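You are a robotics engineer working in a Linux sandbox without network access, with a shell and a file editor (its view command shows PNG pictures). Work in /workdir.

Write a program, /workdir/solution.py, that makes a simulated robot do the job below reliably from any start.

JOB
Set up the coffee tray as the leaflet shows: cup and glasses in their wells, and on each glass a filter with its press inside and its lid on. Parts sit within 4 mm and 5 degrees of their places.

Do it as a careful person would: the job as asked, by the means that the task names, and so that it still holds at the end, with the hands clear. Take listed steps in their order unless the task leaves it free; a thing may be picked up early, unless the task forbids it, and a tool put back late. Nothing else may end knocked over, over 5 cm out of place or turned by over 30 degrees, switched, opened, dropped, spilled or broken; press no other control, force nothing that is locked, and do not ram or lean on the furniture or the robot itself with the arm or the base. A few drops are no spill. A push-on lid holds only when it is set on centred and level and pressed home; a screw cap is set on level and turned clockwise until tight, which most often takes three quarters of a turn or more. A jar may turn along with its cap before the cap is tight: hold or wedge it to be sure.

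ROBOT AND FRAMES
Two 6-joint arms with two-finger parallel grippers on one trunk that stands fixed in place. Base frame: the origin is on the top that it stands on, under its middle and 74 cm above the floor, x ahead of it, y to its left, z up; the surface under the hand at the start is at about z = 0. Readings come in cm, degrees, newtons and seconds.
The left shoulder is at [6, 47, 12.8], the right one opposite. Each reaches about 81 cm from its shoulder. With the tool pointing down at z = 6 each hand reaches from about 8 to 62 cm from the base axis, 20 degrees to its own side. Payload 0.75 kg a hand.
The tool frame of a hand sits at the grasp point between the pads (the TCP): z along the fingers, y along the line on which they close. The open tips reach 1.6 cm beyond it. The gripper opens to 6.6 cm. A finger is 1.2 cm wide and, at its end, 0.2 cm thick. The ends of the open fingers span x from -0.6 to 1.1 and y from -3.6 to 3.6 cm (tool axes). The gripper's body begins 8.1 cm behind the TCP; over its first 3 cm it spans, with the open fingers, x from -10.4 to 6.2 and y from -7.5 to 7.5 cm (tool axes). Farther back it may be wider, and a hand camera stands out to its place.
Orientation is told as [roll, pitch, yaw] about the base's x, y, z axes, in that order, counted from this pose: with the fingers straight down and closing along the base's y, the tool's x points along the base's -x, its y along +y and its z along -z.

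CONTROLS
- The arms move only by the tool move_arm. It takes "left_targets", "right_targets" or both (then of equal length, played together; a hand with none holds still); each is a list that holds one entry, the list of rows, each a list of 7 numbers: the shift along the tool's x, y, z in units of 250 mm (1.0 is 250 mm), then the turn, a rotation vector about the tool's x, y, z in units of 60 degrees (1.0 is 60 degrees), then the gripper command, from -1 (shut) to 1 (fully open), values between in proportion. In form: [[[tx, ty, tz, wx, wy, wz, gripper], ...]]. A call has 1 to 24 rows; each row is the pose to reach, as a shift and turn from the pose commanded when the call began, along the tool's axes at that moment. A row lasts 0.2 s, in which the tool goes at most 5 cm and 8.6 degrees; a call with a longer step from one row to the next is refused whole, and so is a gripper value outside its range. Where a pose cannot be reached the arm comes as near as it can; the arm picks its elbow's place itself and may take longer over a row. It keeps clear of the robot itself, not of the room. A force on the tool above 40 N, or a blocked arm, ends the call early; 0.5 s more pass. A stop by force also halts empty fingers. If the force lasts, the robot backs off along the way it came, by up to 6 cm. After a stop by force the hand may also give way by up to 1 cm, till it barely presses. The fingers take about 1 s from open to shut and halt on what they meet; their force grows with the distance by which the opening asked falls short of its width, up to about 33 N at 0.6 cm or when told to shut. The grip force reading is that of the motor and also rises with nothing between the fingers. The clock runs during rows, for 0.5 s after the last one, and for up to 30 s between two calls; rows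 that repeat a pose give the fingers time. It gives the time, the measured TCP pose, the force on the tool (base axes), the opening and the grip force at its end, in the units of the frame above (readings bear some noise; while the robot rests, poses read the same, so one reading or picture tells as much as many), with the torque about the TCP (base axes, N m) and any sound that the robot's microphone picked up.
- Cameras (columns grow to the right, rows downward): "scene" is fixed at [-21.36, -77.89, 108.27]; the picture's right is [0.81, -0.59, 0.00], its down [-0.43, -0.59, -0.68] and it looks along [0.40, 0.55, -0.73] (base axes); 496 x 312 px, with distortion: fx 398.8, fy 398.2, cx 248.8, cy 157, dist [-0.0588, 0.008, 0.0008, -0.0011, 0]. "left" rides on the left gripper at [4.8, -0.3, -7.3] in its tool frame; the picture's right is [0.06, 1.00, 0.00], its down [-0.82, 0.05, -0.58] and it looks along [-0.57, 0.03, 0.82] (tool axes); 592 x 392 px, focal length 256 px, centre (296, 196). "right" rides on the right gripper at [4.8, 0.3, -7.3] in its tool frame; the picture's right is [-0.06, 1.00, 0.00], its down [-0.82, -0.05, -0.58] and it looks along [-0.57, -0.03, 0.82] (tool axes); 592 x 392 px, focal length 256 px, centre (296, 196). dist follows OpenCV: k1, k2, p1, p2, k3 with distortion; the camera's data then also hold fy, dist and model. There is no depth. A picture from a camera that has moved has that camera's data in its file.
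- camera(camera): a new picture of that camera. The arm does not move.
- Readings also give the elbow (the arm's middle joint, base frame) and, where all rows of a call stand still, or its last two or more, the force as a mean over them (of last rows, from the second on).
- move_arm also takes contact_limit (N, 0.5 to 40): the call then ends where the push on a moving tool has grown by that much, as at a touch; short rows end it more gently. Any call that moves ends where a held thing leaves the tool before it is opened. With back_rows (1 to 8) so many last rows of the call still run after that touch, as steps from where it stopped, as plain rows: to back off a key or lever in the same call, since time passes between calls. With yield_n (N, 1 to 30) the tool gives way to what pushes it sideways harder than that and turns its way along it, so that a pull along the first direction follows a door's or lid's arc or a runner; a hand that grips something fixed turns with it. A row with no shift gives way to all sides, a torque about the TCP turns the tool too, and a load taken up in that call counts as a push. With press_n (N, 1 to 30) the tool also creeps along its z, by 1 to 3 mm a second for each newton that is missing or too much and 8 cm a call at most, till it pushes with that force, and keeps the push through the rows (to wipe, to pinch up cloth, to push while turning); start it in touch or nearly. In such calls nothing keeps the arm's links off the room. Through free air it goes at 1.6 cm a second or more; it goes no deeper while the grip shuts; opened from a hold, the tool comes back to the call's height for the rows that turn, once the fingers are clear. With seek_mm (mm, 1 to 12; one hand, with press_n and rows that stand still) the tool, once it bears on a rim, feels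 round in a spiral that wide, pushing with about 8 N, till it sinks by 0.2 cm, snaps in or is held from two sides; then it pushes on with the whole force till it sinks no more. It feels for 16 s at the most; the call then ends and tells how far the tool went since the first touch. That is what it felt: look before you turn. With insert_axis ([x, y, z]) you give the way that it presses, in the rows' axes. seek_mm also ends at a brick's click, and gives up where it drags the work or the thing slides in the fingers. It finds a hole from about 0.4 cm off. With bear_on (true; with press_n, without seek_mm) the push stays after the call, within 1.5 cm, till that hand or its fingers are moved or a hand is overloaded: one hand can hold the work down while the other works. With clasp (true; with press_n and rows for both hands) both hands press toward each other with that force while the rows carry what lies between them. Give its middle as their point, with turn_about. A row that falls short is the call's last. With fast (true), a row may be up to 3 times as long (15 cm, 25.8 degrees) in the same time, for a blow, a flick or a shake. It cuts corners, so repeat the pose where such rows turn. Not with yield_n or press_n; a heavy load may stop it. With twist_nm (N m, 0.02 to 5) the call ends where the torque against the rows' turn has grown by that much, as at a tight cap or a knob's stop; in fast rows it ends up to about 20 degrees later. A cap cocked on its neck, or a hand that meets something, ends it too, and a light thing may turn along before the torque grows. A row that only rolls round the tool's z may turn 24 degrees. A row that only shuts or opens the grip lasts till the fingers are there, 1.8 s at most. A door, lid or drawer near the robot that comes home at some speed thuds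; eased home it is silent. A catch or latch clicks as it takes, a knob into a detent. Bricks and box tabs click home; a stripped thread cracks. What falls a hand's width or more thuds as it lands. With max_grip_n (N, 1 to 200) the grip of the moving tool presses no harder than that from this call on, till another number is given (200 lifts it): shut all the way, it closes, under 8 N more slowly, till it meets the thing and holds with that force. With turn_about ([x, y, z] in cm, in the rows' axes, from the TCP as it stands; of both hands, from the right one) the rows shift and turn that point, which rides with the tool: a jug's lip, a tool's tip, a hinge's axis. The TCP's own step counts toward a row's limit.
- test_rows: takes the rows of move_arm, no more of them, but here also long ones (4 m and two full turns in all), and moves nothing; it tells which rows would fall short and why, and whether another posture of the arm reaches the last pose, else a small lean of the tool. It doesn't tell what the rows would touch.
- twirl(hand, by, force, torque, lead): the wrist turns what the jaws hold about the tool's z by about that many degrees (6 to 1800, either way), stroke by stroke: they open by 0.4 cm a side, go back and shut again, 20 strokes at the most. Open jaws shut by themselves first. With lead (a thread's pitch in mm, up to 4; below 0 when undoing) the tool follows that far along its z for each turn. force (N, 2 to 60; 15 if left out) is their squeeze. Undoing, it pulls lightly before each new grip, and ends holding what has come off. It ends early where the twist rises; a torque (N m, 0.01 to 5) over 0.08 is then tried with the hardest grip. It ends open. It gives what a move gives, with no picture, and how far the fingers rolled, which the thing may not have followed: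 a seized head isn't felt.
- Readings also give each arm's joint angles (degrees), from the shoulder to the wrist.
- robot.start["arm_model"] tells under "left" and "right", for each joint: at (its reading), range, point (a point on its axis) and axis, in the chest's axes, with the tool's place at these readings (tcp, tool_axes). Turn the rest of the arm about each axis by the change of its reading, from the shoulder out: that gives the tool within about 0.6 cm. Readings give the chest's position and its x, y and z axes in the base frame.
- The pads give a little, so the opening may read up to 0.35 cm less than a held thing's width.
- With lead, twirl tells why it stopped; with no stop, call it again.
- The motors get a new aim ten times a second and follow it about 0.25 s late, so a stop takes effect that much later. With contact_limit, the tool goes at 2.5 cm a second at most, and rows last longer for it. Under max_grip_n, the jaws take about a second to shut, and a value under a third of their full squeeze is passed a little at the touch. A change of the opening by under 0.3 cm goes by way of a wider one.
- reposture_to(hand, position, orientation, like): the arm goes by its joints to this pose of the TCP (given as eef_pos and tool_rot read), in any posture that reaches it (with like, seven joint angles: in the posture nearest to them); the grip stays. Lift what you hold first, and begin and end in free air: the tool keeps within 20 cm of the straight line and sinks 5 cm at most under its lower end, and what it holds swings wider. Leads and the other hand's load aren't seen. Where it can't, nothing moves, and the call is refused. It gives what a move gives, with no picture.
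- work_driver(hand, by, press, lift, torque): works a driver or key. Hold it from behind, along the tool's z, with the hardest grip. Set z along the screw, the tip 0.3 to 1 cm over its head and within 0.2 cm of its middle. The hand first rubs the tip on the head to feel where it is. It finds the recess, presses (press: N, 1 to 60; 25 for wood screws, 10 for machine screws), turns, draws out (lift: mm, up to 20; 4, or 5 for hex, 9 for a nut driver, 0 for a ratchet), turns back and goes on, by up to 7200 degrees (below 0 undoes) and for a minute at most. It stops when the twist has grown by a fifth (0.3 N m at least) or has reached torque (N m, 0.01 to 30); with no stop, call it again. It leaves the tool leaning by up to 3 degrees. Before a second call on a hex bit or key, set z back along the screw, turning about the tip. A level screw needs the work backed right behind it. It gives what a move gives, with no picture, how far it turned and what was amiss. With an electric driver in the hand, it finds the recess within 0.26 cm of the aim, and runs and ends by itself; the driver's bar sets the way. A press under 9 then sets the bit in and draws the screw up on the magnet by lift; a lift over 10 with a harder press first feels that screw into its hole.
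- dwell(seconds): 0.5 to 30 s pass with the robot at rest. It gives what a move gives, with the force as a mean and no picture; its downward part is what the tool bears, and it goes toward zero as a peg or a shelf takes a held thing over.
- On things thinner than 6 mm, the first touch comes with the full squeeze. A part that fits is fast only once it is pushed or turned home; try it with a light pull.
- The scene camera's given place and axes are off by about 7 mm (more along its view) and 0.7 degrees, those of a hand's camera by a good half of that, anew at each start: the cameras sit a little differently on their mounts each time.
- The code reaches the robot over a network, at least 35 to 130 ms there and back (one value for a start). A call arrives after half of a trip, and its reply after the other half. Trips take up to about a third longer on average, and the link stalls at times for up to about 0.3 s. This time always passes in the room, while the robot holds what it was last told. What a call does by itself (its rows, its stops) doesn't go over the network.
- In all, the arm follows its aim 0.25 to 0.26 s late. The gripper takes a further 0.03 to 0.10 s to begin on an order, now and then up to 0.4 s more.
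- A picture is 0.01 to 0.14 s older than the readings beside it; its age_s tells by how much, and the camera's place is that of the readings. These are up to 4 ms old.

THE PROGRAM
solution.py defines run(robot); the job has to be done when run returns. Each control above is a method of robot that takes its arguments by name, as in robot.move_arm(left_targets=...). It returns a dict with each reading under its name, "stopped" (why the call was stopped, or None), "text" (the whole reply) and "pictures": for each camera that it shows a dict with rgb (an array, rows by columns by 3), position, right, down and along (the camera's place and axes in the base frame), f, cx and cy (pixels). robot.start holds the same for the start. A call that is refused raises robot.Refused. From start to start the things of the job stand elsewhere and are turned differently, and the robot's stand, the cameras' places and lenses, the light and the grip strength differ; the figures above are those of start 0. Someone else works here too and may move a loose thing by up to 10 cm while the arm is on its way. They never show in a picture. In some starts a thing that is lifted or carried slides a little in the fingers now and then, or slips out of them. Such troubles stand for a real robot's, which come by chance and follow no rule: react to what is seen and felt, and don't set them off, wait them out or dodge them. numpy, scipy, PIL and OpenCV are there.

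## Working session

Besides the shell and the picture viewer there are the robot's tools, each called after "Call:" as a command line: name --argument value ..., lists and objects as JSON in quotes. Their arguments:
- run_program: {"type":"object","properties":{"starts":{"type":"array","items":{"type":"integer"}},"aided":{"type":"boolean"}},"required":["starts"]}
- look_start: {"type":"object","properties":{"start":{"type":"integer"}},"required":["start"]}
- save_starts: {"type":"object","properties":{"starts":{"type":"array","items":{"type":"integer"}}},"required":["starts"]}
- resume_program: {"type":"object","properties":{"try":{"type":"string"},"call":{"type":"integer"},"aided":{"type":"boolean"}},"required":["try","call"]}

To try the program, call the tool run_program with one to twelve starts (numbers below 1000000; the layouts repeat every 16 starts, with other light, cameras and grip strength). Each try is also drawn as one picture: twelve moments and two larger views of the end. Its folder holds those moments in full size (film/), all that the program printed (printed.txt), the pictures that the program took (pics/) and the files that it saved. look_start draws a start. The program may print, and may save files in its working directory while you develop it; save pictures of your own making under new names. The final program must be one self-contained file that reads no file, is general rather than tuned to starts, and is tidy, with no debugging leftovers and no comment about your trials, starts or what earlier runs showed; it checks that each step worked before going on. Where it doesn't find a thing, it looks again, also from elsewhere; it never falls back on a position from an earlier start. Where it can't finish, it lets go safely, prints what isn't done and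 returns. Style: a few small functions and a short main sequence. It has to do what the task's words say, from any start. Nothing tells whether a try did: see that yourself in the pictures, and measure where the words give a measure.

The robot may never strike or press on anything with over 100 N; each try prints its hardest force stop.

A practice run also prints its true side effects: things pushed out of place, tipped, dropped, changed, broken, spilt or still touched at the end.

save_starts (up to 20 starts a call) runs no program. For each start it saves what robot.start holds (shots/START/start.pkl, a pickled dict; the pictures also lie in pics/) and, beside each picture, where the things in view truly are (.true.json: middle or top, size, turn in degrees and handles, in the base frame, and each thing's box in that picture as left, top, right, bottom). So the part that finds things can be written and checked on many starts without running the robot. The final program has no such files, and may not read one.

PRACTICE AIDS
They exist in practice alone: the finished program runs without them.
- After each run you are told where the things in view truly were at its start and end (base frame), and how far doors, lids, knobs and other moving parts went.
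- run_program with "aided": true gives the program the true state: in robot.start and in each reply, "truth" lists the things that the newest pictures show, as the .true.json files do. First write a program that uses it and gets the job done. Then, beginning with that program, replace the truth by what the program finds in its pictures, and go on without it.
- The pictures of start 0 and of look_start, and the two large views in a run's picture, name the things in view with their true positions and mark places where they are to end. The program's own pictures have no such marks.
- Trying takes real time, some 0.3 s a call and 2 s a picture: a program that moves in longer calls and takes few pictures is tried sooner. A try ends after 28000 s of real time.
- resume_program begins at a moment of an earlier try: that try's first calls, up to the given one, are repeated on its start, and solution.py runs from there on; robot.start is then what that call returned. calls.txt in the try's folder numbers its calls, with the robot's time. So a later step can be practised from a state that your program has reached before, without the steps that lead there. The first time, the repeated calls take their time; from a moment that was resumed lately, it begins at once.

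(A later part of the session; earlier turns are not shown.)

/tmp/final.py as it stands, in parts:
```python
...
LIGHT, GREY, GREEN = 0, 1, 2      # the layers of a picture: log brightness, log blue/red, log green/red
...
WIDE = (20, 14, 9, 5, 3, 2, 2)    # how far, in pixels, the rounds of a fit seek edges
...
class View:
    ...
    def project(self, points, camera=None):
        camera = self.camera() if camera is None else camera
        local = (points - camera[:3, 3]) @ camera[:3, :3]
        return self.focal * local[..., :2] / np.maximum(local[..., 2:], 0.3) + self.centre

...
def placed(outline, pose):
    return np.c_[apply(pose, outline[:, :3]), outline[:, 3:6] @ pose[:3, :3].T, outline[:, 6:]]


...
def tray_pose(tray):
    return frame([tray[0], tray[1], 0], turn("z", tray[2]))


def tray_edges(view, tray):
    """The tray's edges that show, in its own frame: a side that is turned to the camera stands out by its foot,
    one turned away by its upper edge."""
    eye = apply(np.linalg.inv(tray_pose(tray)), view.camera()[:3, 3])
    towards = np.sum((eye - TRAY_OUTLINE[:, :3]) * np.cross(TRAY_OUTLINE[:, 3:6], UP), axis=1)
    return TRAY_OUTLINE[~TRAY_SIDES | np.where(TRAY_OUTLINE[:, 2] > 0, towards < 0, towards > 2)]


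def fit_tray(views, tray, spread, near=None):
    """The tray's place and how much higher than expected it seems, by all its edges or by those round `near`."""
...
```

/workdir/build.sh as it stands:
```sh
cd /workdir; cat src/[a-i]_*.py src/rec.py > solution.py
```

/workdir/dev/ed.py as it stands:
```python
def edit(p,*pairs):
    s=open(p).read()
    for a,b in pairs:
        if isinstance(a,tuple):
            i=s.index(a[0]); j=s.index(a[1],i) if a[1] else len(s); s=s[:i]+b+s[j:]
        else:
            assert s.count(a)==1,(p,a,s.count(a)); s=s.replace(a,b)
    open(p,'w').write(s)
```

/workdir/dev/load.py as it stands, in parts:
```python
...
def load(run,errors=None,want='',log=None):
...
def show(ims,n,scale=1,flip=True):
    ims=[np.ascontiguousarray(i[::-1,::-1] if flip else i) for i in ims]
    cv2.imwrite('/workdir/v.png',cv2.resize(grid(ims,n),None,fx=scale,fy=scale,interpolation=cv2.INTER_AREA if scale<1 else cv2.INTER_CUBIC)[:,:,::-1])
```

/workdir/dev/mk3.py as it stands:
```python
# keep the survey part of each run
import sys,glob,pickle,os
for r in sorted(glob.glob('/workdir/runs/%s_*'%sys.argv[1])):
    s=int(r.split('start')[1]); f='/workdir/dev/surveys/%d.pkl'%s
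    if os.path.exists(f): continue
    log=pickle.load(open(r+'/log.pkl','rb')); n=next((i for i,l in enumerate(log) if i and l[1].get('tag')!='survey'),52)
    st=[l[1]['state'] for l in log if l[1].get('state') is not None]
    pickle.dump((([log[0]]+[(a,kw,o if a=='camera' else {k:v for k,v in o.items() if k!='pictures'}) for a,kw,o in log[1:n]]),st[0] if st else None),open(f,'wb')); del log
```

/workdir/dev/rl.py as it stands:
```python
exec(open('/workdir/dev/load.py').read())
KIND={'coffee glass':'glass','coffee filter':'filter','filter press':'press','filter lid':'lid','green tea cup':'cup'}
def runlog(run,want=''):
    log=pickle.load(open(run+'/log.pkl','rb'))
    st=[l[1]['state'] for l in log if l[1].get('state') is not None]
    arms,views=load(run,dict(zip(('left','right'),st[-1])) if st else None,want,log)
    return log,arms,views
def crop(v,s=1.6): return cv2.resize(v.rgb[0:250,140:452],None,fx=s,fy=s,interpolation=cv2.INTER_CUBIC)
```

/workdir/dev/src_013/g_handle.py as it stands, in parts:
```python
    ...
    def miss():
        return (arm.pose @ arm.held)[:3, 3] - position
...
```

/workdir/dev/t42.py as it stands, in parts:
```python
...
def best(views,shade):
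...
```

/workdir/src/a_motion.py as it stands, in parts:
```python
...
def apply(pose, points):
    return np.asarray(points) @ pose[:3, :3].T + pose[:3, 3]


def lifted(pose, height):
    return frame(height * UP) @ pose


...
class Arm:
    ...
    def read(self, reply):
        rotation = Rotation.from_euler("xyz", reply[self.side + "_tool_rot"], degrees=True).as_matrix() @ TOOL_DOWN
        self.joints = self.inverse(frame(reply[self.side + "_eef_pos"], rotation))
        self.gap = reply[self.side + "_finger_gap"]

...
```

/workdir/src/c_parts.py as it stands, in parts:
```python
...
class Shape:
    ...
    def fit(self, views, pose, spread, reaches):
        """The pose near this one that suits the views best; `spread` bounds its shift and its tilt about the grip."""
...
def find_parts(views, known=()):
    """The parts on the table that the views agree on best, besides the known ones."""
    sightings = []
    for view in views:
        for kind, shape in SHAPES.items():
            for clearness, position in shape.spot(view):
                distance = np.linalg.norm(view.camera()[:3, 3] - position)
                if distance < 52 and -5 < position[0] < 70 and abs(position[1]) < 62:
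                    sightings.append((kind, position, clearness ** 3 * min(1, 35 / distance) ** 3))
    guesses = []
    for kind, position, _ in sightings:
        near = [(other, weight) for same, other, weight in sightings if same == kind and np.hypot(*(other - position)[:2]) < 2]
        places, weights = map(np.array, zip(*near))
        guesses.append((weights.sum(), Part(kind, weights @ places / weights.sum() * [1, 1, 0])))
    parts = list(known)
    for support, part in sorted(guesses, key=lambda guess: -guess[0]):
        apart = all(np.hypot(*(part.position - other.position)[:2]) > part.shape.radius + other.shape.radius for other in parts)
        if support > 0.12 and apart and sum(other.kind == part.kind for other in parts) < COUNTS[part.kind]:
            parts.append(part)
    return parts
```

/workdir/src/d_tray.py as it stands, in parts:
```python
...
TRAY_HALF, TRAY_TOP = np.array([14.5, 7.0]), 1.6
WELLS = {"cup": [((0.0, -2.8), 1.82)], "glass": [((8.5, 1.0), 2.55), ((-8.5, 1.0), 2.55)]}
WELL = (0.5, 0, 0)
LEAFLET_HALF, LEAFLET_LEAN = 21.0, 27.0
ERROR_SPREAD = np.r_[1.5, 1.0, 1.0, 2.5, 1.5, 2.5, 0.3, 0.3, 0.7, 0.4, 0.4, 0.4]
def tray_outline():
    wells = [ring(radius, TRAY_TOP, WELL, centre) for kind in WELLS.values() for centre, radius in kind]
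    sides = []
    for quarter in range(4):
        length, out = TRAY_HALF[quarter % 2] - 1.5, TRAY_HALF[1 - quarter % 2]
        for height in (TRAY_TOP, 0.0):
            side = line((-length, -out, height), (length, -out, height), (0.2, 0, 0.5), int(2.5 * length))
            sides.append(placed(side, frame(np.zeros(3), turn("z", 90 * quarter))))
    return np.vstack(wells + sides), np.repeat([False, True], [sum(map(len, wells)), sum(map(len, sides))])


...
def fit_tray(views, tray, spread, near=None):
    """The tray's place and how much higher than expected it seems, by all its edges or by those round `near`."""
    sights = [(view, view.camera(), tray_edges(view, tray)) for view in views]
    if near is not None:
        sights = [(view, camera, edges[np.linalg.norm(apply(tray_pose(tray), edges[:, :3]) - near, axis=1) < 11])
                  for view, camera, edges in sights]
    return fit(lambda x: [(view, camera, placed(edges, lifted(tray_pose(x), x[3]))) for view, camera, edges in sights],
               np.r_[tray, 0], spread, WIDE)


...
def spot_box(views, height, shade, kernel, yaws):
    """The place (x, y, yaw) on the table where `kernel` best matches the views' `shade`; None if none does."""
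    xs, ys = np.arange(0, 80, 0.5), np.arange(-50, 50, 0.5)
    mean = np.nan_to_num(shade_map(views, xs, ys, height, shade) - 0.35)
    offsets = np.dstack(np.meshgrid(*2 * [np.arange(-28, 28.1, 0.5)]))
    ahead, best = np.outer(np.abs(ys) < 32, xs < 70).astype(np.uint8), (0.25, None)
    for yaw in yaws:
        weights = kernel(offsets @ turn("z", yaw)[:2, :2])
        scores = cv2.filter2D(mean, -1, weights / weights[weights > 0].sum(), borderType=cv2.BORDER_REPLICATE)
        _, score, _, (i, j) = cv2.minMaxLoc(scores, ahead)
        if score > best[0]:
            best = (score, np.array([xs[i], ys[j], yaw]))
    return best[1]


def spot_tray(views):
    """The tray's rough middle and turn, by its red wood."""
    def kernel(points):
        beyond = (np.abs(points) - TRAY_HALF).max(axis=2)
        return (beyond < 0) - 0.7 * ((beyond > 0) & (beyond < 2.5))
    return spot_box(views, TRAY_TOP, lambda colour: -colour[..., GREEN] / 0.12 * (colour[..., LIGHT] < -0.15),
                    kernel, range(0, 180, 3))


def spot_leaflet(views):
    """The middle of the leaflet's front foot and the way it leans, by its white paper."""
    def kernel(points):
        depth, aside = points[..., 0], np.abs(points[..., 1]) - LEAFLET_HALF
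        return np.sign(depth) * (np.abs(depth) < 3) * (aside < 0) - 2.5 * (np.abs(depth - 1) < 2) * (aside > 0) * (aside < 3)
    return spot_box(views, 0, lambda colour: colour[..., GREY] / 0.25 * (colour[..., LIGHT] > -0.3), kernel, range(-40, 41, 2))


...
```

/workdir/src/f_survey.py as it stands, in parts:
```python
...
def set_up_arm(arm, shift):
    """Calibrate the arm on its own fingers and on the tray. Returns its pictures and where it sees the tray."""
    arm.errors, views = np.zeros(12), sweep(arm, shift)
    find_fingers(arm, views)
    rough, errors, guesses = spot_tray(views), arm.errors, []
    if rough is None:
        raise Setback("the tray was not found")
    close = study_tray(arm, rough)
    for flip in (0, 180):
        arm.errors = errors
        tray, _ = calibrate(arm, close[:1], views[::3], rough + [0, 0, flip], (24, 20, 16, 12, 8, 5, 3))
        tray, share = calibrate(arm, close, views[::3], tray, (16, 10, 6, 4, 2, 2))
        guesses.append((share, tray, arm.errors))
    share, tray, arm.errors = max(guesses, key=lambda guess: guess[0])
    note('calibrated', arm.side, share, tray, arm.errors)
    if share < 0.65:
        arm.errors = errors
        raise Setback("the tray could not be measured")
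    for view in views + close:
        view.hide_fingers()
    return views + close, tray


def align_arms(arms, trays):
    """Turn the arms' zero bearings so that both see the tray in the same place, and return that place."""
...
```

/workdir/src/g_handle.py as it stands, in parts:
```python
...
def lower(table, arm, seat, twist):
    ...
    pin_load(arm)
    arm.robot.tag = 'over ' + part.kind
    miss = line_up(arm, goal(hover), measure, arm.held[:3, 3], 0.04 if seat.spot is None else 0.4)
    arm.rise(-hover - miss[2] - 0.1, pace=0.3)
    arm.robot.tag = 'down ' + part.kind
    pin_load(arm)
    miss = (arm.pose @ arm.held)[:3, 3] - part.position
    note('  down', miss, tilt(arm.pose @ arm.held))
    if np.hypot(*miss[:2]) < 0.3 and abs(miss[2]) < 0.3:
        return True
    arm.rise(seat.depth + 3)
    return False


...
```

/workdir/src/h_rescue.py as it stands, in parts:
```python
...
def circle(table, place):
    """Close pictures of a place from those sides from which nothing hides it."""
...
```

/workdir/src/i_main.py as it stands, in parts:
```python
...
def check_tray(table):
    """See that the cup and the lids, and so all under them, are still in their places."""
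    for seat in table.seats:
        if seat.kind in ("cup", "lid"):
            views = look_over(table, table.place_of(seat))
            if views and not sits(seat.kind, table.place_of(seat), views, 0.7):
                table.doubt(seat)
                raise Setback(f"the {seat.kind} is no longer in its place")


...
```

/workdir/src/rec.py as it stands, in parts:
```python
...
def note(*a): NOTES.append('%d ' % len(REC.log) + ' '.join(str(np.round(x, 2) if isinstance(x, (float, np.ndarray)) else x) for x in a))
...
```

```bash
cd /workdir; cat > /tmp/e.py <<'E'
exec(open('dev/ed.py').read())
edit('src/d_tray.py',
('''    return spot_box(views, TRAY_TOP, lambda colour: -colour[..., GREEN] / 0.12 * (colour[..., LIGHT] < -0.15),
                    kernel, range(0, 180, 3))''','''    return spot_box(views, TRAY_TOP, lambda colour: colour @ RED_WOOD * (colour[..., LIGHT] < -0.05), kernel, range(0, 180, 3))'''),
('WELL = (0.5, 0, 0)\n','WELL, TRAY_SIDE = (0.5, 0, 0), (0.2, -0.2, 0.6)      # contrasts of edges\nRED_WOOD = (0, 4.4, -12.5)                           # weighs the layers: 0 for the table, 1 for the tray, also with a sheen on it\n'),
('(0.2, 0, 0.5), int','TRAY_SIDE, int'),
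('''    return best[1]


def spot_tray''','''    note('box', best)
    return best[1]


def spot_tray'''))
edit('src/c_parts.py',("            parts.append(part)\n","            parts.append(part)\n            note('  support', part.kind, support)\n"))
E
python3 /tmp/e.py
cat > dev/t43.py <<'E'
# the whole survey offline
exec(open('/workdir/dev/rl.py').read())
N=[]; note=lambda *a:N.append(a)
for f in sorted(glob.glob('dev/surveys/*.pkl'),key=lambda f:int(f.split('/')[-1][:-4]))[int(sys.argv[1])::2]:
    if len(sys.argv)>2 and int(f.split('/')[-1][:-4])<int(sys.argv[2]): continue
    log,st=pickle.load(open(f,'rb')); arms,views=load(None,None,'',log); s=f.split('/')[-1][:-4]+': '; N.clear()
    T={(t['name'],tuple(t['centre'])):t for v in views for t in (v.truth or [])}.values()
    V={k:[v for v in views if v.arm.side==k] for k in arms}
    if len(V['right'])<14: continue
    sweep=lambda arm,shift:V[arm.side][:9]; study_tray=lambda arm,t:V[arm.side][9:14]
    vs,trays=zip(*[set_up_arm(a,0) for a in arms.values()]); tray=align_arms(list(arms.values()),trays); vs=sum(vs,[])
    P=find_parts(vs); L=spot_leaflet(vs)
    s+='tray %.2f %.2f share %.2f %.2f leaflet %.2f'%tuple([n[1][0] for n in N if n[0]=='box'][:2]+[n[2] for n in N if n[0]=='calibrated']+[[n[1][0] for n in N if n[0]=='box'][2]])
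    s+=' align %s'%[n[2] for n in N if n[0]=='aligned'][0]+' n%d weakest %s %.2f'%(len(P),*[n[1:] for n in N if n[0]=='  support'][-1])
    if T: s+=' worst %.1f'%max(min(np.hypot(*(p.position-t['centre'])[:2]) for t in T if KIND.get(t['name'])==p.kind) for p in P)
    print(s,flush=True)
E
(python3 dev/t43.py 0 > /tmp/a.txt 2>&1 & python3 dev/t43.py 1 > /tmp/b.txt 2>&1; wait); sort -n /tmp/a.txt /tmp/b.txt
```

```text
0: tray 0.69 0.61 share 0.93 0.87 leaflet 0.93 align [ 0.   -0.33  0.51] n9 weakest press 1.13 worst 1.4
1: tray 0.72 0.66 share 0.93 0.95 leaflet 0.91 align [ 0.   -0.04  0.04] n9 weakest glass 2.02 worst 0.2
2: tray 0.71 0.61 share 0.92 0.88 leaflet 0.82 align [-0.01  0.13 -0.26] n9 weakest lid 1.38 worst 0.8
3: tray 0.69 0.71 share 0.83 0.86 leaflet 0.79 align [-0.   -0.27  0.37] n9 weakest lid 1.04 worst 0.4
4: tray 0.62 0.70 share 0.86 0.84 leaflet 0.88 align [ 0.    0.05 -0.08] n9 weakest glass 1.01 worst 1.0
5: tray 0.68 0.73 share 0.90 0.94 leaflet 0.91 align [ 0.01  0.17 -0.39] n9 weakest press 1.04 worst 0.4
6: tray 0.70 0.68 share 0.95 0.90 leaflet 1.01 align [ 0.01 -0.29  0.53] n9 weakest cup 1.28 worst 0.6
7: tray 0.70 0.72 share 0.97 0.91 leaflet 0.97 align [-0.   -0.37  0.62] n9 weakest press 1.66 worst 0.7
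8: tray 0.68 0.64 share 0.91 0.92 leaflet 0.96 align [ 0.03  0.02 -0.03] n9 weakest glass 0.85 worst 1.5
9: tray 0.65 0.72 share 0.78 0.84 leaflet 0.91 align [-0.01 -0.42  0.56] n9 weakest glass 0.88 worst 0.7
10: tray 0.72 0.64 share 0.88 0.80 leaflet 0.74 align [ 0.   -0.06  0.12] n9 weakest press 0.99 worst 0.8
11: tray 0.67 0.72 share 0.91 0.92 leaflet 1.01 align [ 0.    0.2  -0.33] n9 weakest cup 0.87 worst 0.8
12: tray 0.73 0.73 share 0.88 0.85 leaflet 0.84 align [-0.   -0.05  0.06] n9 weakest press 1.17 worst 0.4
13: tray 0.63 0.67 share 0.83 0.86 leaflet 0.90 align [-0.01 -0.19  0.45] n9 weakest lid 1.05 worst 1.0
14: tray 0.59 0.68 share 0.85 0.82 leaflet 0.77 align [-0.01 -0.24  0.59] n9 weakest lid 1.03 worst 0.8
15: tray 0.67 0.72 share 0.93 0.88 leaflet 0.94 align [ 0.    0.29 -0.52] n9 weakest glass 0.62 worst 0.6
16: tray 0.69 0.61 share 0.92 0.89 leaflet 0.90 align [ 0.   -0.41  0.65] n9 weakest press 1.07 worst 1.3
17: tray 0.74 0.67 share 0.93 0.90 leaflet 0.88 align [ 0.   -0.16  0.27] n9 weakest press 1.98 worst 0.3
18: tray 0.70 0.59 share 0.82 0.86 leaflet 0.84 align [-0.02  0.09 -0.18] n9 weakest press 1.48 worst 0.9
19: tray 0.69 0.71 share 0.92 0.87 leaflet 0.95 align [-0.   -0.31  0.42] n9 weakest cup 0.78 worst 0.4
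21: tray 0.68 0.73 share 0.93 0.96 leaflet 0.93 align [ 0.01  0.19 -0.42] n9 weakest press 0.69 worst 0.5
23: tray 0.70 0.74 share 0.85 0.82 leaflet 0.86 align [ 0.   -0.24  0.39] n9 weakest press 0.95 worst 0.8
24: tray 0.69 0.63 share 0.92 0.84 leaflet 0.98 align [ 0.03 -0.09  0.16] n9 weakest glass 0.86 worst 1.4
25: tray 0.68 0.71 share 0.83 0.88 leaflet 0.93 align [-0.01 -0.34  0.44] n9 weakest glass 1.09 worst 0.6
26: tray 0.70 0.66 share 0.78 0.88 leaflet 0.88 align [ 0.   -0.15  0.29] n9 weakest press 0.95 worst 0.6
27: tray 0.64 0.66 share 0.72 0.80 leaflet 0.76 align [ 0.    0.27 -0.45] n9 weakest press 0.33 worst 0.7
```

```bash
cd /workdir; awk '$1>=300 && $1<=440' runs/018_start21/notes.txt | grep -v 'room' | cut -c1-130 | grep -v '^ *\[' | grep -v 'held\|  pin ' | head -60; echo; awk '$1>=66 && $1<=78' runs/018_start24/notes.txt | cut -c1-130
```

```text
300   refine [-0.1  -0.1   0.01] 36 36
300   over 3 [ 0.02  0.02 -0.15]
302   down [ 0.07  0.03 -0.31] 0.31
311   refine [-0.1  -0.13  0.  ] 35 36
311   over 0 [0.11 0.05 0.21]
313   refine [-0.11 -0.13 -0.  ] 35 35
313   over 1 [0.09 0.06 0.08]
315   refine [-0.09 -0.13  0.  ] 34 35
315   over 2 [-0.02 -0.02  0.04]
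317   down [-0.06 -0.   -0.32] 0.21
326   refine [-0.12 -0.13 -0.  ] 35 35
326   over 0 [0.12 0.18 0.05]
328   refine [-0.12 -0.13 -0.  ] 35 35
328   over 1 [-0.1  -0.1  -0.02]
330   refine [-0.14 -0.13  0.  ] 35 35
330   over 2 [-0.04 -0.07  0.4 ]
332   refine [-0.1  -0.16 -0.  ] 35 36
332   over 3 [0.11 0.03 0.18]
334   refine [-0.14 -0.12 -0.01] 35 35
334   over 4 [-0.02  0.04 -0.13]
336   down [ 0.1   0.05 -0.35] 0.36
337 SETBACK the lid did not go into its place
338 put down lid 0.04 0.04 (np.float64(2.5332916548512223), array([44., 28.,  0.]), 0)
387 again [ 41.17   1.81 268.98] [('lid', [43.9, 28.0])]
396   size [43.95 27.99  0.  ] 0.97 [44.02 27.99  0.1 ] 1.26 [[ 0.5   0.87 -0.02 44.02]
396 lid left 0 0 0 1.94 None
400   over 0 [ 0.49 -0.22  0.5 ]
402   over 1 [ 0.01  0.02 -0.01]
404   miss [ 0.07 -0.05  0.06]
414   refine [-0.02  0.02  0.02] 34 35
414   over 0 [-0.03 -0.09  0.43]
416   refine [-0.05  0.02  0.02] 33 35
416   over 1 [-0.   -0.04  0.21]
418   down [-0.02 -0.   -0.17] 0.31
422   sits lid [-0.05 -0.01 -0.04] 0.76 0.65
433   sits cup [-0.06 -0.02  0.06] 1.13 0.93
436   sits lid [-0.07  0.71 -0.01] 0.81 0.9
436 SETBACK the lid is no longer in its place

69   pin cup [-0.03  0.01 -0.  ] 0.82
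69   over 0 [ 0.12  0.05 -0.08]
71   pin cup [-0.02  0.   -0.01] 0.75
71   miss [ 0.07  0.07 -0.03]
74   held [ 0.06 -0.    0.05 -0.01 -0.74  0.  ] 0.65 4.75
74   room 2.4
76   held [-0.03  0.01 -0.   -0.    0.33  0.  ] 0.66 4.75
76   tray [-0.04 -0.7   0.27 -0.04] 20 65
76 SETBACK the tray is not where it was
77   held [-0.01  0.    0.01 -0.02 -0.   -0.  ] 0.66 4.75
77 put down cup -0.33 -0.33 (np.float64(2.709517345270011), array([44., -8.,  0.]), 0)
77   room 2.91
```

```bash
cd /workdir; grep -h '  tray' runs/018_*/notes.txt runs/015_*/notes.txt | awk '{print $(NF-1)"/"$NF}' | tr '\n' ' '; cat > /tmp/v.py <<'E'
exec(open('/workdir/dev/rl.py').read())
note=print
log,arms,views=runlog('runs/018_start24','peek cup'); ims=[]
for v in views:
    tray=log[v.call][1]['known'][0]
    f,good,seen=fit_tray([v],tray,[1,1,2,.2],apply(tray_pose(tray),[0,-2.8,0])); print(v.call,f-np.r_[tray,0],good,seen)
    im=v.rgb.copy(); e=tray_edges(v,tray)
    for x,y in v.project(placed(e,lifted(tray_pose(f),f[3]))[:,:3]): cv2.circle(im,(int(x*8),int(y*8)),8,(255,0,255),-1,cv2.LINE_AA,3)
    ims.append(im)
show(ims,2)
E
python3 /tmp/v.py
```

```text
70/70 56/56 63/71 81/83 58/65 63/64 88/95 52/60 48/58 77/79 54/61 52/55 85/95 54/63 59/64 70/83 46/63 43/64 20/65 66/73 81/83 51/59 55/60 66/80 54/63 46/66 72/86 61/64 40/57 74/74 48/58 42/61 74/87 57/64 51/52 67/70 58/69 55/60 60/71 48/50 58/62 79/92 57/65 54/56 50/59 47/55 48/62 79/89 54/59 49/49 83/90 49/61 46/58 69/85 46/61 43/57 49/91 88/88 60/67 56/63 69/85 46/63 43/63 75 [-0.04 -0.71  0.28 -0.04] 19 76
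148 [-0.06 -0.01 -0.02 -0.01] 70 84
151 [-0.01 -0.17  0.12  0.01] 49 105
173 [-0.03 -0.05 -0.02 -0.04] 82 96
176 [-0.02 -0.07  0.2   0.03] 44 106
```

View /workdir/v.png

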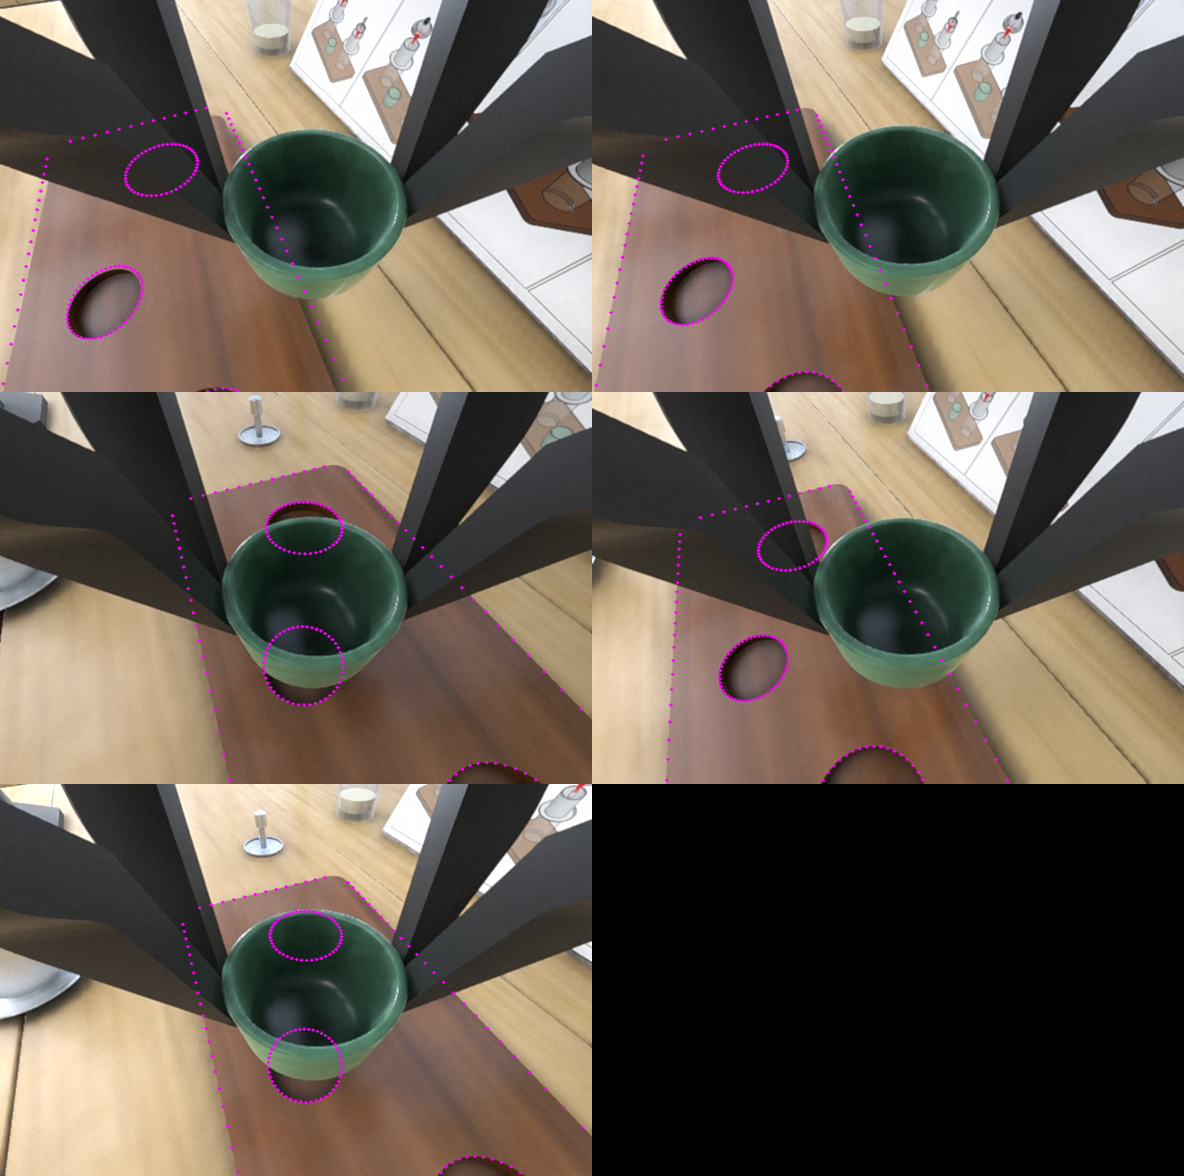

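```bash
cd /workdir; cat > /tmp/e.py <<'E'
exec(open('dev/ed.py').read())
edit('src/d_tray.py',
('''    return fit(lambda x: [(view, camera, placed(edges, lifted(tray_pose(x), x[3]))) for view, camera, edges in sights],
               np.r_[tray, 0], spread, WIDE)''','''    fits = [fit(lambda x: [(view, camera, placed(edges, lifted(tray_pose(x), x[3]))) for view, camera, edges in sights],
                np.r_[tray, 0], spread, reaches) for reaches in (WIDE, WIDE[2:])]
    return max(fits, key=lambda result: result[1])'''))
edit('src/f_survey.py',('share < 0.65','share < 0.55'))
edit('src/g_handle.py',('< 0.3 and abs(miss[2]) < 0.3:','< 0.3 and -0.6 < miss[2] < 0.3:'))
edit('src/i_main.py',('views, 0.7)','views, 1.0)'))
E
python3 /tmp/e.py; python3 /tmp/v.py; sh build.sh; python3 -c "import solution"; grep -h '  down' runs/018_*/notes.txt runs/015_*/notes.txt | sed 's/.*\[//;s/\].*//' | awk '{print int($3*10+100.5)-100}' | sort -n | uniq -c | tr '\n' ';'; rm -rf runs/006_*/pics runs/009_*/pics runs/01[1-7]_*/pics; df -h . | tail -1
```

```text
75 [-0.04 -0.71  0.28 -0.04] 19 76
148 [-0.06 -0.01 -0.02 -0.01] 70 84
151 [-0.01 -0.17  0.12  0.01] 49 105
173 [-0.03 -0.05 -0.02 -0.04] 82 96
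176 [-0.02 -0.07  0.2   0.03] 44 106
      1 -4;      4 -3;     17 -2;     35 -1;     72 0;     65 1;      6 2;      1 3;      1 8;      1 9;/dev/vda        252G   13G   70G  15% /
```

Call:
run_program --starts '[20,22,28,29,30,31,32,33,34,35,36,37]' --aided true

```text
start 20: the program ran to its end; ended at 547 s after 364 calls; force stops 0; side effects: none; picture: runs/019_start20/film.png
truly, at the start (base frame, cm): coffee tray middle [42.3, -4.8, 0.8], turned -86.0 degrees; coffee glass middle [37.0, 16.9, 3.9], turned -101.0 degrees; coffee filter middle [49.9, 37.8, 2.9], turned -128.0 degrees; filter press middle [45.3, 22.6, 1.9], turned 71.0 degrees; filter lid middle [29.6, 33.1, 1.7], turned 23.0 degrees; coffee glass middle [56.6, -31.3, 3.9], turned 15.0 degrees; coffee filter middle [37.6, -34.9, 2.9], turned 45.0 degrees; filter press middle [24.2, -18.1, 1.9], turned 157.0 degrees; filter lid middle [14.1, -34.5, 1.7], turned -92.0 degrees; green tea cup middle [28.2, 5.7, 2.2], turned 84.0 degrees; leaflet middle [67.5, 4.5, 13.3], turned -90.0 degrees
truly, at the end (base frame, cm): coffee tray middle [42.3, -4.8, 0.8], turned -86.0 degrees; coffee glass middle [42.8, 3.8, 4.7], turned -107.0 degrees; coffee filter middle [42.8, 3.9, 10.8], turned -166.0 degrees; filter lid middle [42.8, 4.0, 14.7], turned 3.0 degrees; coffee glass middle [43.8, -13.1, 4.7], turned 39.0 degrees; coffee filter middle [43.7, -13.1, 10.8], turned 66.0 degrees; filter lid middle [43.7, -13.1, 14.7], turned -110.0 degrees; green tea cup middle [39.6, -4.9, 3.0], turned 67.0 degrees
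The tray is set.

start 22: the program ran to its end; ended at 1677 s after 1125 calls; force stops 0; side effects: none; picture: runs/019_start22/film.png
truly, at the start (base frame, cm): coffee tray middle [34.9, 3.0, 0.8], turned -91.0 degrees; coffee glass middle [13.1, 11.3, 3.9], turned -171.0 degrees; coffee filter middle [44.7, 26.0, 2.9], turned -94.0 degrees; filter press middle [11.6, 21.5, 1.9], turned -129.0 degrees; filter lid middle [27.0, 39.3, 1.7], turned -26.0 degrees; coffee glass middle [41.5, -38.6, 3.9], turned -123.0 degrees; coffee filter middle [34.5, -21.7, 2.9], turned -28.0 degrees; filter press middle [47.2, 1.9, 1.9], turned -2.0 degrees; filter lid middle [21.7, -30.7, 1.7], turned -97.0 degrees; green tea cup middle [20.5, -17.8, 2.2], turned 92.0 degrees; leaflet middle [61.7, -2.5, 13.3], turned -91.0 degrees
truly, at the end (base frame, cm): coffee tray middle [34.9, 3.0, 0.8], turned -91.0 degrees; coffee filter middle [36.0, 11.4, 10.8], turned -115.0 degrees; filter press middle [10.6, 27.5, 1.9], turned -128.0 degrees; filter lid middle [27.0, 39.3, 1.7], turned -26.0 degrees; coffee glass middle [35.7, -5.4, 4.7], turned -81.0 degrees; coffee filter middle [35.7, -5.3, 10.8], turned -15.0 degrees; filter press middle [49.0, 1.3, 1.9], turned -34.0 degrees; filter lid middle [21.7, -30.7, 1.7], turned -97.0 degrees; green tea cup middle [32.1, 3.2, 3.0], turned 91.0 degrees
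the press is not where it was
the fingers did not close on the press
the press has fallen where it cannot be gripped
the fingers did not get round the press
the fingers did not close on the press
the fingers did not close on the press
the press is not where it was
the fingers did not close on the press
the fingers did not close on the press
the press is not where it was
the press is not where it was
the press is not where it was
the fingers did not close on the press
the fingers did not close on the press
the press is not where it was
Not in place: press, press, lid, lid

start 28: the program ran to its end; ended at 583 s after 403 calls; force stops 0; side effects: none; picture: runs/019_start28/film.png
truly, at the start (base frame, cm): coffee tray middle [23.5, -1.0, 0.8], turned 54.0 degrees; coffee glass middle [44.3, 0.3, 3.9], turned 71.0 degrees; coffee filter middle [20.0, 26.3, 2.9], turned -113.0 degrees; filter press middle [38.0, 19.6, 1.9], turned 153.0 degrees; filter lid middle [38.2, 33.2, 1.7], turned 131.0 degrees; coffee glass middle [39.7, -32.4, 3.9], turned -180.0 degrees; coffee filter middle [31.6, -23.0, 2.9], turned -90.0 degrees; filter press middle [22.7, -33.5, 1.9], turned 172.0 degrees; filter lid middle [43.9, -15.3, 1.7], turned -117.0 degrees; green tea cup middle [17.1, -23.4, 2.2], turned -150.0 degrees; leaflet middle [63.0, 4.6, 13.3], turned -95.0 degrees
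truly, at the end (base frame, cm): coffee tray middle [23.5, -1.0, 0.8], turned 54.0 degrees; coffee glass middle [27.8, 6.4, 4.7], turned 60.0 degrees; coffee filter middle [27.9, 6.3, 10.8], turned -118.0 degrees; filter lid middle [27.9, 6.4, 14.7], turned 93.0 degrees; coffee filter middle [17.7, -7.2, 10.8], turned -60.0 degrees; filter lid middle [17.7, -7.3, 14.7], turned -85.0 degrees; green tea cup middle [25.8, -2.6, 3.0], turned -150.0 degrees
The tray is set.

start 29: the program ran to its end; ended at 515 s after 350 calls; force stops 0; side effects: none; picture: runs/019_start29/film.png
truly, at the start (base frame, cm): coffee tray middle [41.1, -4.7, 0.8], turned -93.0 degrees; coffee glass middle [53.4, 24.3, 3.9], turned -144.0 degrees; coffee filter middle [20.2, 1.1, 2.9], turned 25.0 degrees; filter press middle [37.8, 24.8, 1.9], turned 93.0 degrees; filter lid middle [33.4, 36.7, 1.7], turned 69.0 degrees; coffee glass middle [56.1, -40.8, 3.9], turned -61.0 degrees; coffee filter middle [27.0, -38.1, 2.9], turned -122.0 degrees; filter press middle [40.2, -30.0, 1.9], turned 28.0 degrees; filter lid middle [52.8, -25.2, 1.7], turned 4.0 degrees; green tea cup middle [18.4, -15.6, 2.2], turned -52.0 degrees; leaflet middle [70.3, -7.0, 13.3], turned -94.0 degrees
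truly, at the end (base frame, cm): coffee tray middle [41.1, -4.7, 0.8], turned -93.0 degrees; coffee glass middle [42.7, 3.7, 4.7], turned -169.0 degrees; coffee filter middle [42.7, 3.7, 10.8], turned 49.0 degrees; filter lid middle [42.6, 3.7, 14.7], turned 39.0 degrees; coffee glass middle [41.7, -13.2, 4.7], turned -25.0 degrees; coffee filter middle [41.6, -13.2, 10.8], turned -103.0 degrees; filter lid middle [41.6, -13.3, 14.7], turned 24.0 degrees; green tea cup middle [38.4, -4.5, 3.0], turned -68.0 degrees
The tray is set.

start 30: the program ran to its end; ended at 992 s after 705 calls; force stops 0; side effects: none; picture: runs/019_start30/film.png
truly, at the start (base frame, cm): coffee tray middle [44.0, 8.0, 0.8], turned -87.0 degrees; coffee glass middle [51.0, 36.5, 3.9], turned -146.0 degrees; coffee filter middle [16.0, 15.0, 2.9], turned 165.0 degrees; filter press middle [48.8, 49.5, 1.9], turned 35.0 degrees; filter lid middle [38.8, 32.2, 1.7], turned 161.0 degrees; coffee glass middle [39.7, -40.4, 3.9], turned -57.0 degrees; coffee filter middle [47.3, -17.2, 2.9], turned -127.0 degrees; filter press middle [33.9, -22.5, 1.9], turned 82.0 degrees; filter lid middle [35.7, -31.2, 1.7], turned -94.0 degrees; green tea cup middle [22.8, -11.4, 2.2], turned 68.0 degrees; leaflet middle [68.1, -0.4, 13.3], turned -98.0 degrees
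truly, at the end (base frame, cm): coffee tray middle [43.9, 7.8, 0.8], turned -86.0 degrees; coffee glass middle [44.3, 16.2, 4.7], turned -168.0 degrees; coffee filter middle [44.3, 16.1, 10.8], turned -162.0 degrees; filter lid middle [44.2, 16.1, 14.7], turned 147.0 degrees; coffee glass middle [45.5, -0.6, 4.7], turned -20.0 degrees; coffee filter middle [45.6, -0.6, 10.8], turned -113.0 degrees; filter lid middle [45.6, -0.6, 14.7], turned -81.0 degrees; green tea cup middle [41.1, 7.5, 3.0], turned 75.0 degrees
the cup is not where it was
the cup did not go into its place
the filter slipped out of the fingers
the filter slipped out of the fingers
The tray is set.

start 31: the program ran to its end; ended at 560 s after 385 calls; force stops 0; side effects: none; picture: runs/019_start31/film.png
truly, at the start (base frame, cm): coffee tray middle [33.6, -6.8, 0.8], turned -89.0 degrees; coffee glass middle [58.9, 19.2, 3.9], turned 138.0 degrees; coffee filter middle [20.8, 24.6, 2.9], turned 128.0 degrees; filter press middle [45.8, -13.7, 1.9], turned 38.0 degrees; filter lid middle [39.1, 21.6, 1.7], turned -57.0 degrees; coffee glass middle [42.4, -45.2, 3.9], turned -37.0 degrees; coffee filter middle [29.4, -29.2, 2.9], turned -62.0 degrees; filter press middle [45.3, -32.4, 1.9], turned 90.0 degrees; filter lid middle [5.8, -23.1, 1.7], turned 9.0 degrees; green tea cup middle [18.9, 7.5, 2.2], turned -43.0 degrees; leaflet middle [62.6, -13.2, 13.3], turned -91.0 degrees
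truly, at the end (base frame, cm): coffee tray middle [33.6, -6.8, 0.8], turned -89.0 degrees; coffee glass middle [34.5, 1.7, 4.7], turned 108.0 degrees; coffee filter middle [34.6, 1.8, 10.8], turned 128.0 degrees; filter lid middle [34.6, 1.9, 14.7], turned -74.0 degrees; coffee glass middle [34.8, -15.2, 4.7], turned 9.0 degrees; coffee filter middle [34.8, -15.1, 10.8], turned -52.0 degrees; filter lid middle [34.8, -15.1, 14.7], turned -34.0 degrees; green tea cup middle [30.8, -6.9, 3.0], turned -62.0 degrees
The tray is set.

start 32: the program ran to its end; ended at 678 s after 485 calls; force stops 0; side effects: none; picture: runs/019_start32/film.png
truly, at the start (base frame, cm): coffee tray middle [30.0, 1.4, 0.8], turned -25.0 degrees; coffee glass middle [31.1, 38.3, 3.9], turned -107.0 degrees; coffee filter middle [37.2, 22.1, 2.9], turned 112.0 degrees; filter press middle [56.0, 41.7, 1.9], turned 121.0 degrees; filter lid middle [41.7, 38.9, 1.7], turned 71.0 degrees; coffee glass middle [48.7, -17.8, 3.9], turned 98.0 degrees; coffee filter middle [38.2, -19.4, 2.9], turned -72.0 degrees; filter press middle [48.4, -28.9, 1.9], turned 80.0 degrees; filter lid middle [39.3, -40.6, 1.7], turned 73.0 degrees; green tea cup middle [22.7, -16.9, 2.2], turned 147.0 degrees; leaflet middle [66.7, 7.2, 13.3], turned -83.0 degrees
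truly, at the end (base frame, cm): coffee tray middle [30.0, 1.4, 0.8], turned -25.0 degrees; coffee glass middle [22.7, 5.8, 4.7], turned -155.0 degrees; coffee filter middle [22.8, 5.7, 10.8], turned 83.0 degrees; filter lid middle [22.8, 5.6, 14.7], turned 16.0 degrees; coffee glass middle [38.2, -1.1, 4.7], turned -154.0 degrees; coffee filter middle [38.3, -1.2, 10.8], turned -56.0 degrees; filter lid middle [38.3, -1.4, 14.7], turned 125.0 degrees; green tea cup middle [28.9, -1.1, 3.0], turned 149.0 degrees
the tray is not where it was
The tray is set.

start 33: the program ran to its end; ended at 553 s after 371 calls; force stops 0; side effects: none; picture: runs/019_start33/film.png
truly, at the start (base frame, cm): coffee tray middle [30.9, -0.6, 0.8], turned -86.0 degrees; coffee glass middle [36.0, 23.1, 3.9], turned 163.0 degrees; coffee filter middle [14.4, 16.3, 2.9], turned -168.0 degrees; filter press middle [44.7, 25.1, 1.9], turned -176.0 degrees; filter lid middle [39.3, 39.0, 1.7], turned 112.0 degrees; coffee glass middle [46.7, -35.7, 3.9], turned 155.0 degrees; coffee filter middle [42.0, -24.3, 2.9], turned -92.0 degrees; filter press middle [45.6, 0.8, 1.9], turned 83.0 degrees; filter lid middle [22.2, -35.6, 1.7], turned -84.0 degrees; green tea cup middle [19.0, -23.7, 2.2], turned -166.0 degrees; leaflet middle [63.4, 5.2, 13.3], turned -95.0 degrees
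truly, at the end (base frame, cm): coffee tray middle [30.9, -0.6, 0.8], turned -86.0 degrees; coffee glass middle [31.2, 7.9, 4.7], turned 145.0 degrees; coffee filter middle [31.2, 7.8, 10.8], turned -150.0 degrees; filter lid middle [31.2, 7.8, 14.7], turned 69.0 degrees; coffee glass middle [32.5, -9.1, 4.7], turned -165.0 degrees; coffee filter middle [32.5, -9.2, 10.8], turned -69.0 degrees; filter lid middle [32.4, -9.3, 14.7], turned -64.0 degrees; green tea cup middle [28.1, -0.7, 3.0], turned -162.0 degrees
The tray is set.

start 34: the program ran to its end; ended at 552 s after 382 calls; force stops 0; side effects: none; picture: runs/019_start34/film.png
truly, at the start (base frame, cm): coffee tray middle [37.8, -6.0, 0.8], turned 162.0 degrees; coffee glass middle [46.2, 14.4, 3.9], turned 91.0 degrees; coffee filter middle [14.1, 3.9, 2.9], turned -8.0 degrees; filter press middle [37.2, 11.3, 1.9], turned -14.0 degrees; filter lid middle [42.4, 38.0, 1.7], turned 98.0 degrees; coffee glass middle [44.6, -26.3, 3.9], turned -174.0 degrees; coffee filter middle [30.3, -23.1, 2.9], turned -91.0 degrees; filter press middle [48.9, -38.5, 1.9], turned 144.0 degrees; filter lid middle [60.1, -26.4, 1.7], turned 167.0 degrees; green tea cup middle [24.4, -35.1, 2.2], turned 15.0 degrees; leaflet middle [67.8, 3.8, 13.3], turned -87.0 degrees
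truly, at the end (base frame, cm): coffee tray middle [37.8, -6.0, 0.8], turned 162.0 degrees; coffee glass middle [29.5, -4.4, 4.7], turned 64.0 degrees; coffee filter middle [29.5, -4.4, 10.8], turned -28.0 degrees; filter lid middle [29.5, -4.4, 14.7], turned 43.0 degrees; coffee glass middle [45.7, -9.6, 4.7], turned -160.0 degrees; coffee filter middle [45.7, -9.6, 10.8], turned -93.0 degrees; filter lid middle [45.7, -9.6, 14.7], turned -170.0 degrees; green tea cup middle [38.7, -3.3, 3.0], turned 35.0 degrees
The tray is set.

start 35: the program ran to its end; ended at 851 s after 562 calls; force stops 0; side effects: none; picture: runs/019_start35/film.png
truly, at the start (base frame, cm): coffee tray middle [27.5, 7.2, 0.8], turned 9.0 degrees; coffee glass middle [37.4, 25.9, 3.9], turned -86.0 degrees; coffee filter middle [24.9, 24.7, 2.9], turned -124.0 degrees; filter lid middle [11.7, 27.3, 1.7], turned -23.0 degrees; coffee glass middle [51.2, -29.2, 3.9], turned -146.0 degrees; coffee filter middle [26.7, -20.0, 2.9], turned 125.0 degrees; filter press middle [24.9, -32.4, 1.9], turned -91.0 degrees; filter lid middle [35.4, -32.6, 1.7], turned -6.0 degrees; green tea cup middle [4.8, -13.1, 2.2], turned -180.0 degrees; leaflet middle [59.7, 2.7, 13.3], turned -81.0 degrees
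truly, at the end (base frame, cm): coffee tray middle [27.5, 7.2, 0.8], turned 9.0 degrees; coffee glass middle [35.8, 9.6, 4.7], turned -104.0 degrees; coffee filter middle [35.8, 9.6, 10.8], turned -135.0 degrees; filter lid middle [35.8, 9.6, 14.7], turned -2.0 degrees; coffee glass middle [19.0, 6.8, 4.7], turned -92.0 degrees; coffee filter middle [19.1, 6.7, 10.8], turned 148.0 degrees; filter lid middle [19.0, 6.7, 14.7], turned 45.0 degrees; green tea cup middle [28.0, 4.4, 3.0], turned -151.0 degrees
the filter is not where it was
the press is not where it was
the press is not where it was
The tray is set.

start 36: the program ran to its end; ended at 520 s after 361 calls; force stops 0; side effects: none; picture: runs/019_start36/film.png
truly, at the start (base frame, cm): coffee tray middle [42.3, -4.8, 0.8], turned -86.0 degrees; coffee glass middle [37.0, 16.9, 3.9], turned -101.0 degrees; coffee filter middle [49.9, 37.8, 2.9], turned -128.0 degrees; filter press middle [45.4, 22.6, 1.9], turned 71.0 degrees; filter lid middle [29.6, 33.1, 1.7], turned 23.0 degrees; coffee glass middle [56.6, -31.4, 3.9], turned 15.0 degrees; coffee filter middle [37.6, -34.9, 2.9], turned 45.0 degrees; filter press middle [24.2, -18.1, 1.9], turned 157.0 degrees; filter lid middle [14.1, -34.5, 1.7], turned -92.0 degrees; green tea cup middle [28.2, 5.7, 2.2], turned 84.0 degrees; leaflet middle [67.5, 4.5, 13.3], turned -90.0 degrees
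truly, at the end (base frame, cm): coffee tray middle [42.3, -4.8, 0.8], turned -86.0 degrees; coffee glass middle [42.7, 3.8, 4.7], turned -107.0 degrees; coffee filter middle [42.8, 3.8, 10.8], turned -164.0 degrees; filter lid middle [42.8, 3.8, 14.7], turned 1.0 degrees; coffee glass middle [43.8, -13.2, 4.7], turned 39.0 degrees; coffee filter middle [43.8, -13.2, 10.8], turned 66.0 degrees; filter lid middle [43.8, -13.2, 14.7], turned -109.0 degrees; green tea cup middle [39.5, -5.0, 3.0], turned 68.0 degrees
The tray is set.

start 37: the program ran to its end; ended at 998 s after 653 calls; force stops 0; side effects: none; picture: runs/019_start37/film.png
truly, at the start (base frame, cm): coffee tray middle [41.2, 1.9, 0.8], turned -91.0 degrees; coffee glass middle [45.3, 24.0, 3.9], turned -45.0 degrees; coffee filter middle [22.2, 21.5, 2.9], turned 100.0 degrees; filter press middle [38.0, 40.9, 1.9], turned -17.0 degrees; filter lid middle [18.7, 34.6, 1.7], turned 51.0 degrees; coffee glass middle [17.3, -30.0, 3.9], turned 119.0 degrees; coffee filter middle [16.5, -14.9, 2.9], turned 152.0 degrees; filter press middle [53.3, 13.9, 1.9], turned -13.0 degrees; filter lid middle [44.6, -24.9, 1.7], turned 57.0 degrees; green tea cup middle [18.8, -4.2, 2.2], turned -70.0 degrees; leaflet middle [68.9, 7.8, 13.3], turned -86.0 degrees
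truly, at the end (base frame, cm): coffee tray middle [41.2, 1.9, 0.8], turned -91.0 degrees; coffee glass middle [42.5, 10.4, 4.7], turned -59.0 degrees; coffee filter middle [42.4, 10.4, 10.8], turned 113.0 degrees; filter lid middle [42.3, 10.4, 14.7], turned 55.0 degrees; coffee glass middle [42.0, -6.6, 4.7], turned 111.0 degrees; coffee filter middle [42.1, -6.6, 10.8], turned 129.0 degrees; filter lid middle [42.1, -6.6, 14.7], turned 75.0 degrees; green tea cup middle [38.3, 2.0, 3.0], turned -55.0 degrees
the cup is not where it was
the glass is not where it was
the glass is not where it was
the glass is not where it was
the glass is not where it was
The tray is set.
```

```bash
cd /workdir; python3 dev/ev.py 019 | cut -c1-110; python3 dev/mk3.py 019; cat > dev/nt.sh <<'E'
# nt.sh run a b [exclude]
grep -v '^ *\[' /workdir/runs/$1/notes.txt | awk -v a=$2 -v b=$3 '$1>=a && $1<=b' | grep -v "room\|support\|box${4:+\\|$4}" | sed 's/\[\[.*//; s/np.float64//g; s/  */ /g' | cut -c1-${W:-110}
E
sh dev/nt.sh 019_start22 205 400 'held\|refine'
```

```text
20 9 g1.4 f2.2 p2.2 l2.2 g1.1 f1.8 p1.1 l2.7 c1.3 | 
22 5 g1.3 f2.2 g0.5 f0.9 c1.5 | 226  press is not where it was; 294  fingers did not close on the press; 351  
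28 9 g1.3 f2.7 p2.7 l2.2 g0.9 f0.9 p0.9 l0.1 c0.6 | 
29 9 g0.6 f0.7 p1.6 l0.8 g1.6 f1.6 p1.5 l0.7 c1.1 | 
30 9 g0.1 f1.1 p1.4 l1.1 g1.5 f2.5 p1.8 l2.7 c1.0 | 67  cup is not where it was; 182  cup did not go into its 
31 9 g1.0 f1.9 p2.9 l1.9 g0.5 f1.7 p1.7 l2.4 c0.5 | 
32 9 g2.0 f1.9 p1.7 l2.1 g1.0 f2.1 p2.0 l3.1 c0.9 | 137  tray is not where it was
33 9 g0.9 f1.9 p3.0 l3.0 g1.2 f1.8 p2.7 l1.8 c1.0 | 
34 9 g1.2 f1.2 p1.2 l1.2 g1.3 f1.3 p2.4 l1.3 c0.5 | 
35 9 g1.0 f1.0 p1.9 l1.0 g0.8 f2.2 p2.6 l1.7 c0.7 | 170  filter is not where it was; 288  press is not where i
36 9 g0.9 f0.9 p0.1 l0.9 g0.5 f1.1 p1.1 l1.1 c0.1 | 
37 9 g0.5 f0.5 p1.3 l0.5 g1.5 f0.6 p0.6 l0.5 c1.1 | 68  cup is not where it was; 152  glass is not where it wa
206 pin glass [-0.07 -0.01 0.02] 0.88
211 over 0 [-0.03 -0.08 0.1 ]
213 over 1 [-0.09 0.09 0.1 ]
215 over 2 [ 0.04 -0. -0.06]
217 down [ 0.03 -0.07 -0.01] 0.09
221 sits filter [ 0.01 -0.07 0.03] 0.65 0.94
221 press left 24 0 0 4.66 None
226 pin press [0. 0. 0.] 0.0
226 SETBACK the press is not where it was
267 again [ 34.73 3.39 269.45] [('lid', [22.0, -30.7]), ('lid', [26.7, 39.7]), ('press', [47.1, 2.3]), ('press
272 size [47.12 2.31 0. ] 0.53 [46.53 2.89 1.31] 0.67 
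282 size [10.4 27.79 -0. ] 0.89 [10.45 27.79 0.14] 0.92 
282 press left 24 -50 0 8.2 None
287 pin press [ 0.09 0.31 -0.07] 0.41
287 over 0 [ 0.02 -0.4 0.15]
289 pin press [-0.01 0.06 -0.02] 0.4
289 over 1 [-0.03 0.05 -0.06]
291 pin press [ 0.03 0.26 -0.05] 0.33
291 miss [-0.09 -0.26 0.21]
293 pin press [ 0.05 0.04 -0.03] 0.3
293 miss [-0.08 -0.35 0.06]
294 SETBACK the fingers did not close on the press
336 again [ 34.74 3.39 269.39] [('lid', [22.0, -30.7]), ('lid', [26.7, 39.7]), ('press', [10.4, 27.8]), ('pres
346 size [10.42 27.77 -0. ] 0.89 [10.44 27.79 0.16] 0.62 
351 size [47.2 2.25 0. ] 0.57 [46.78 2.64 1.69] 51.3 
351 SETBACK the press has fallen where it cannot be gripped
389 again [ 34.74 3.41 269.37] [('lid', [22.0, -30.7]), ('lid', [26.7, 39.7]), ('press', [47.2, 2.3]), ('press
394 size [47.18 2.26 0. ] 0.55 [46.55 2.89 1.26] 0.45 
```

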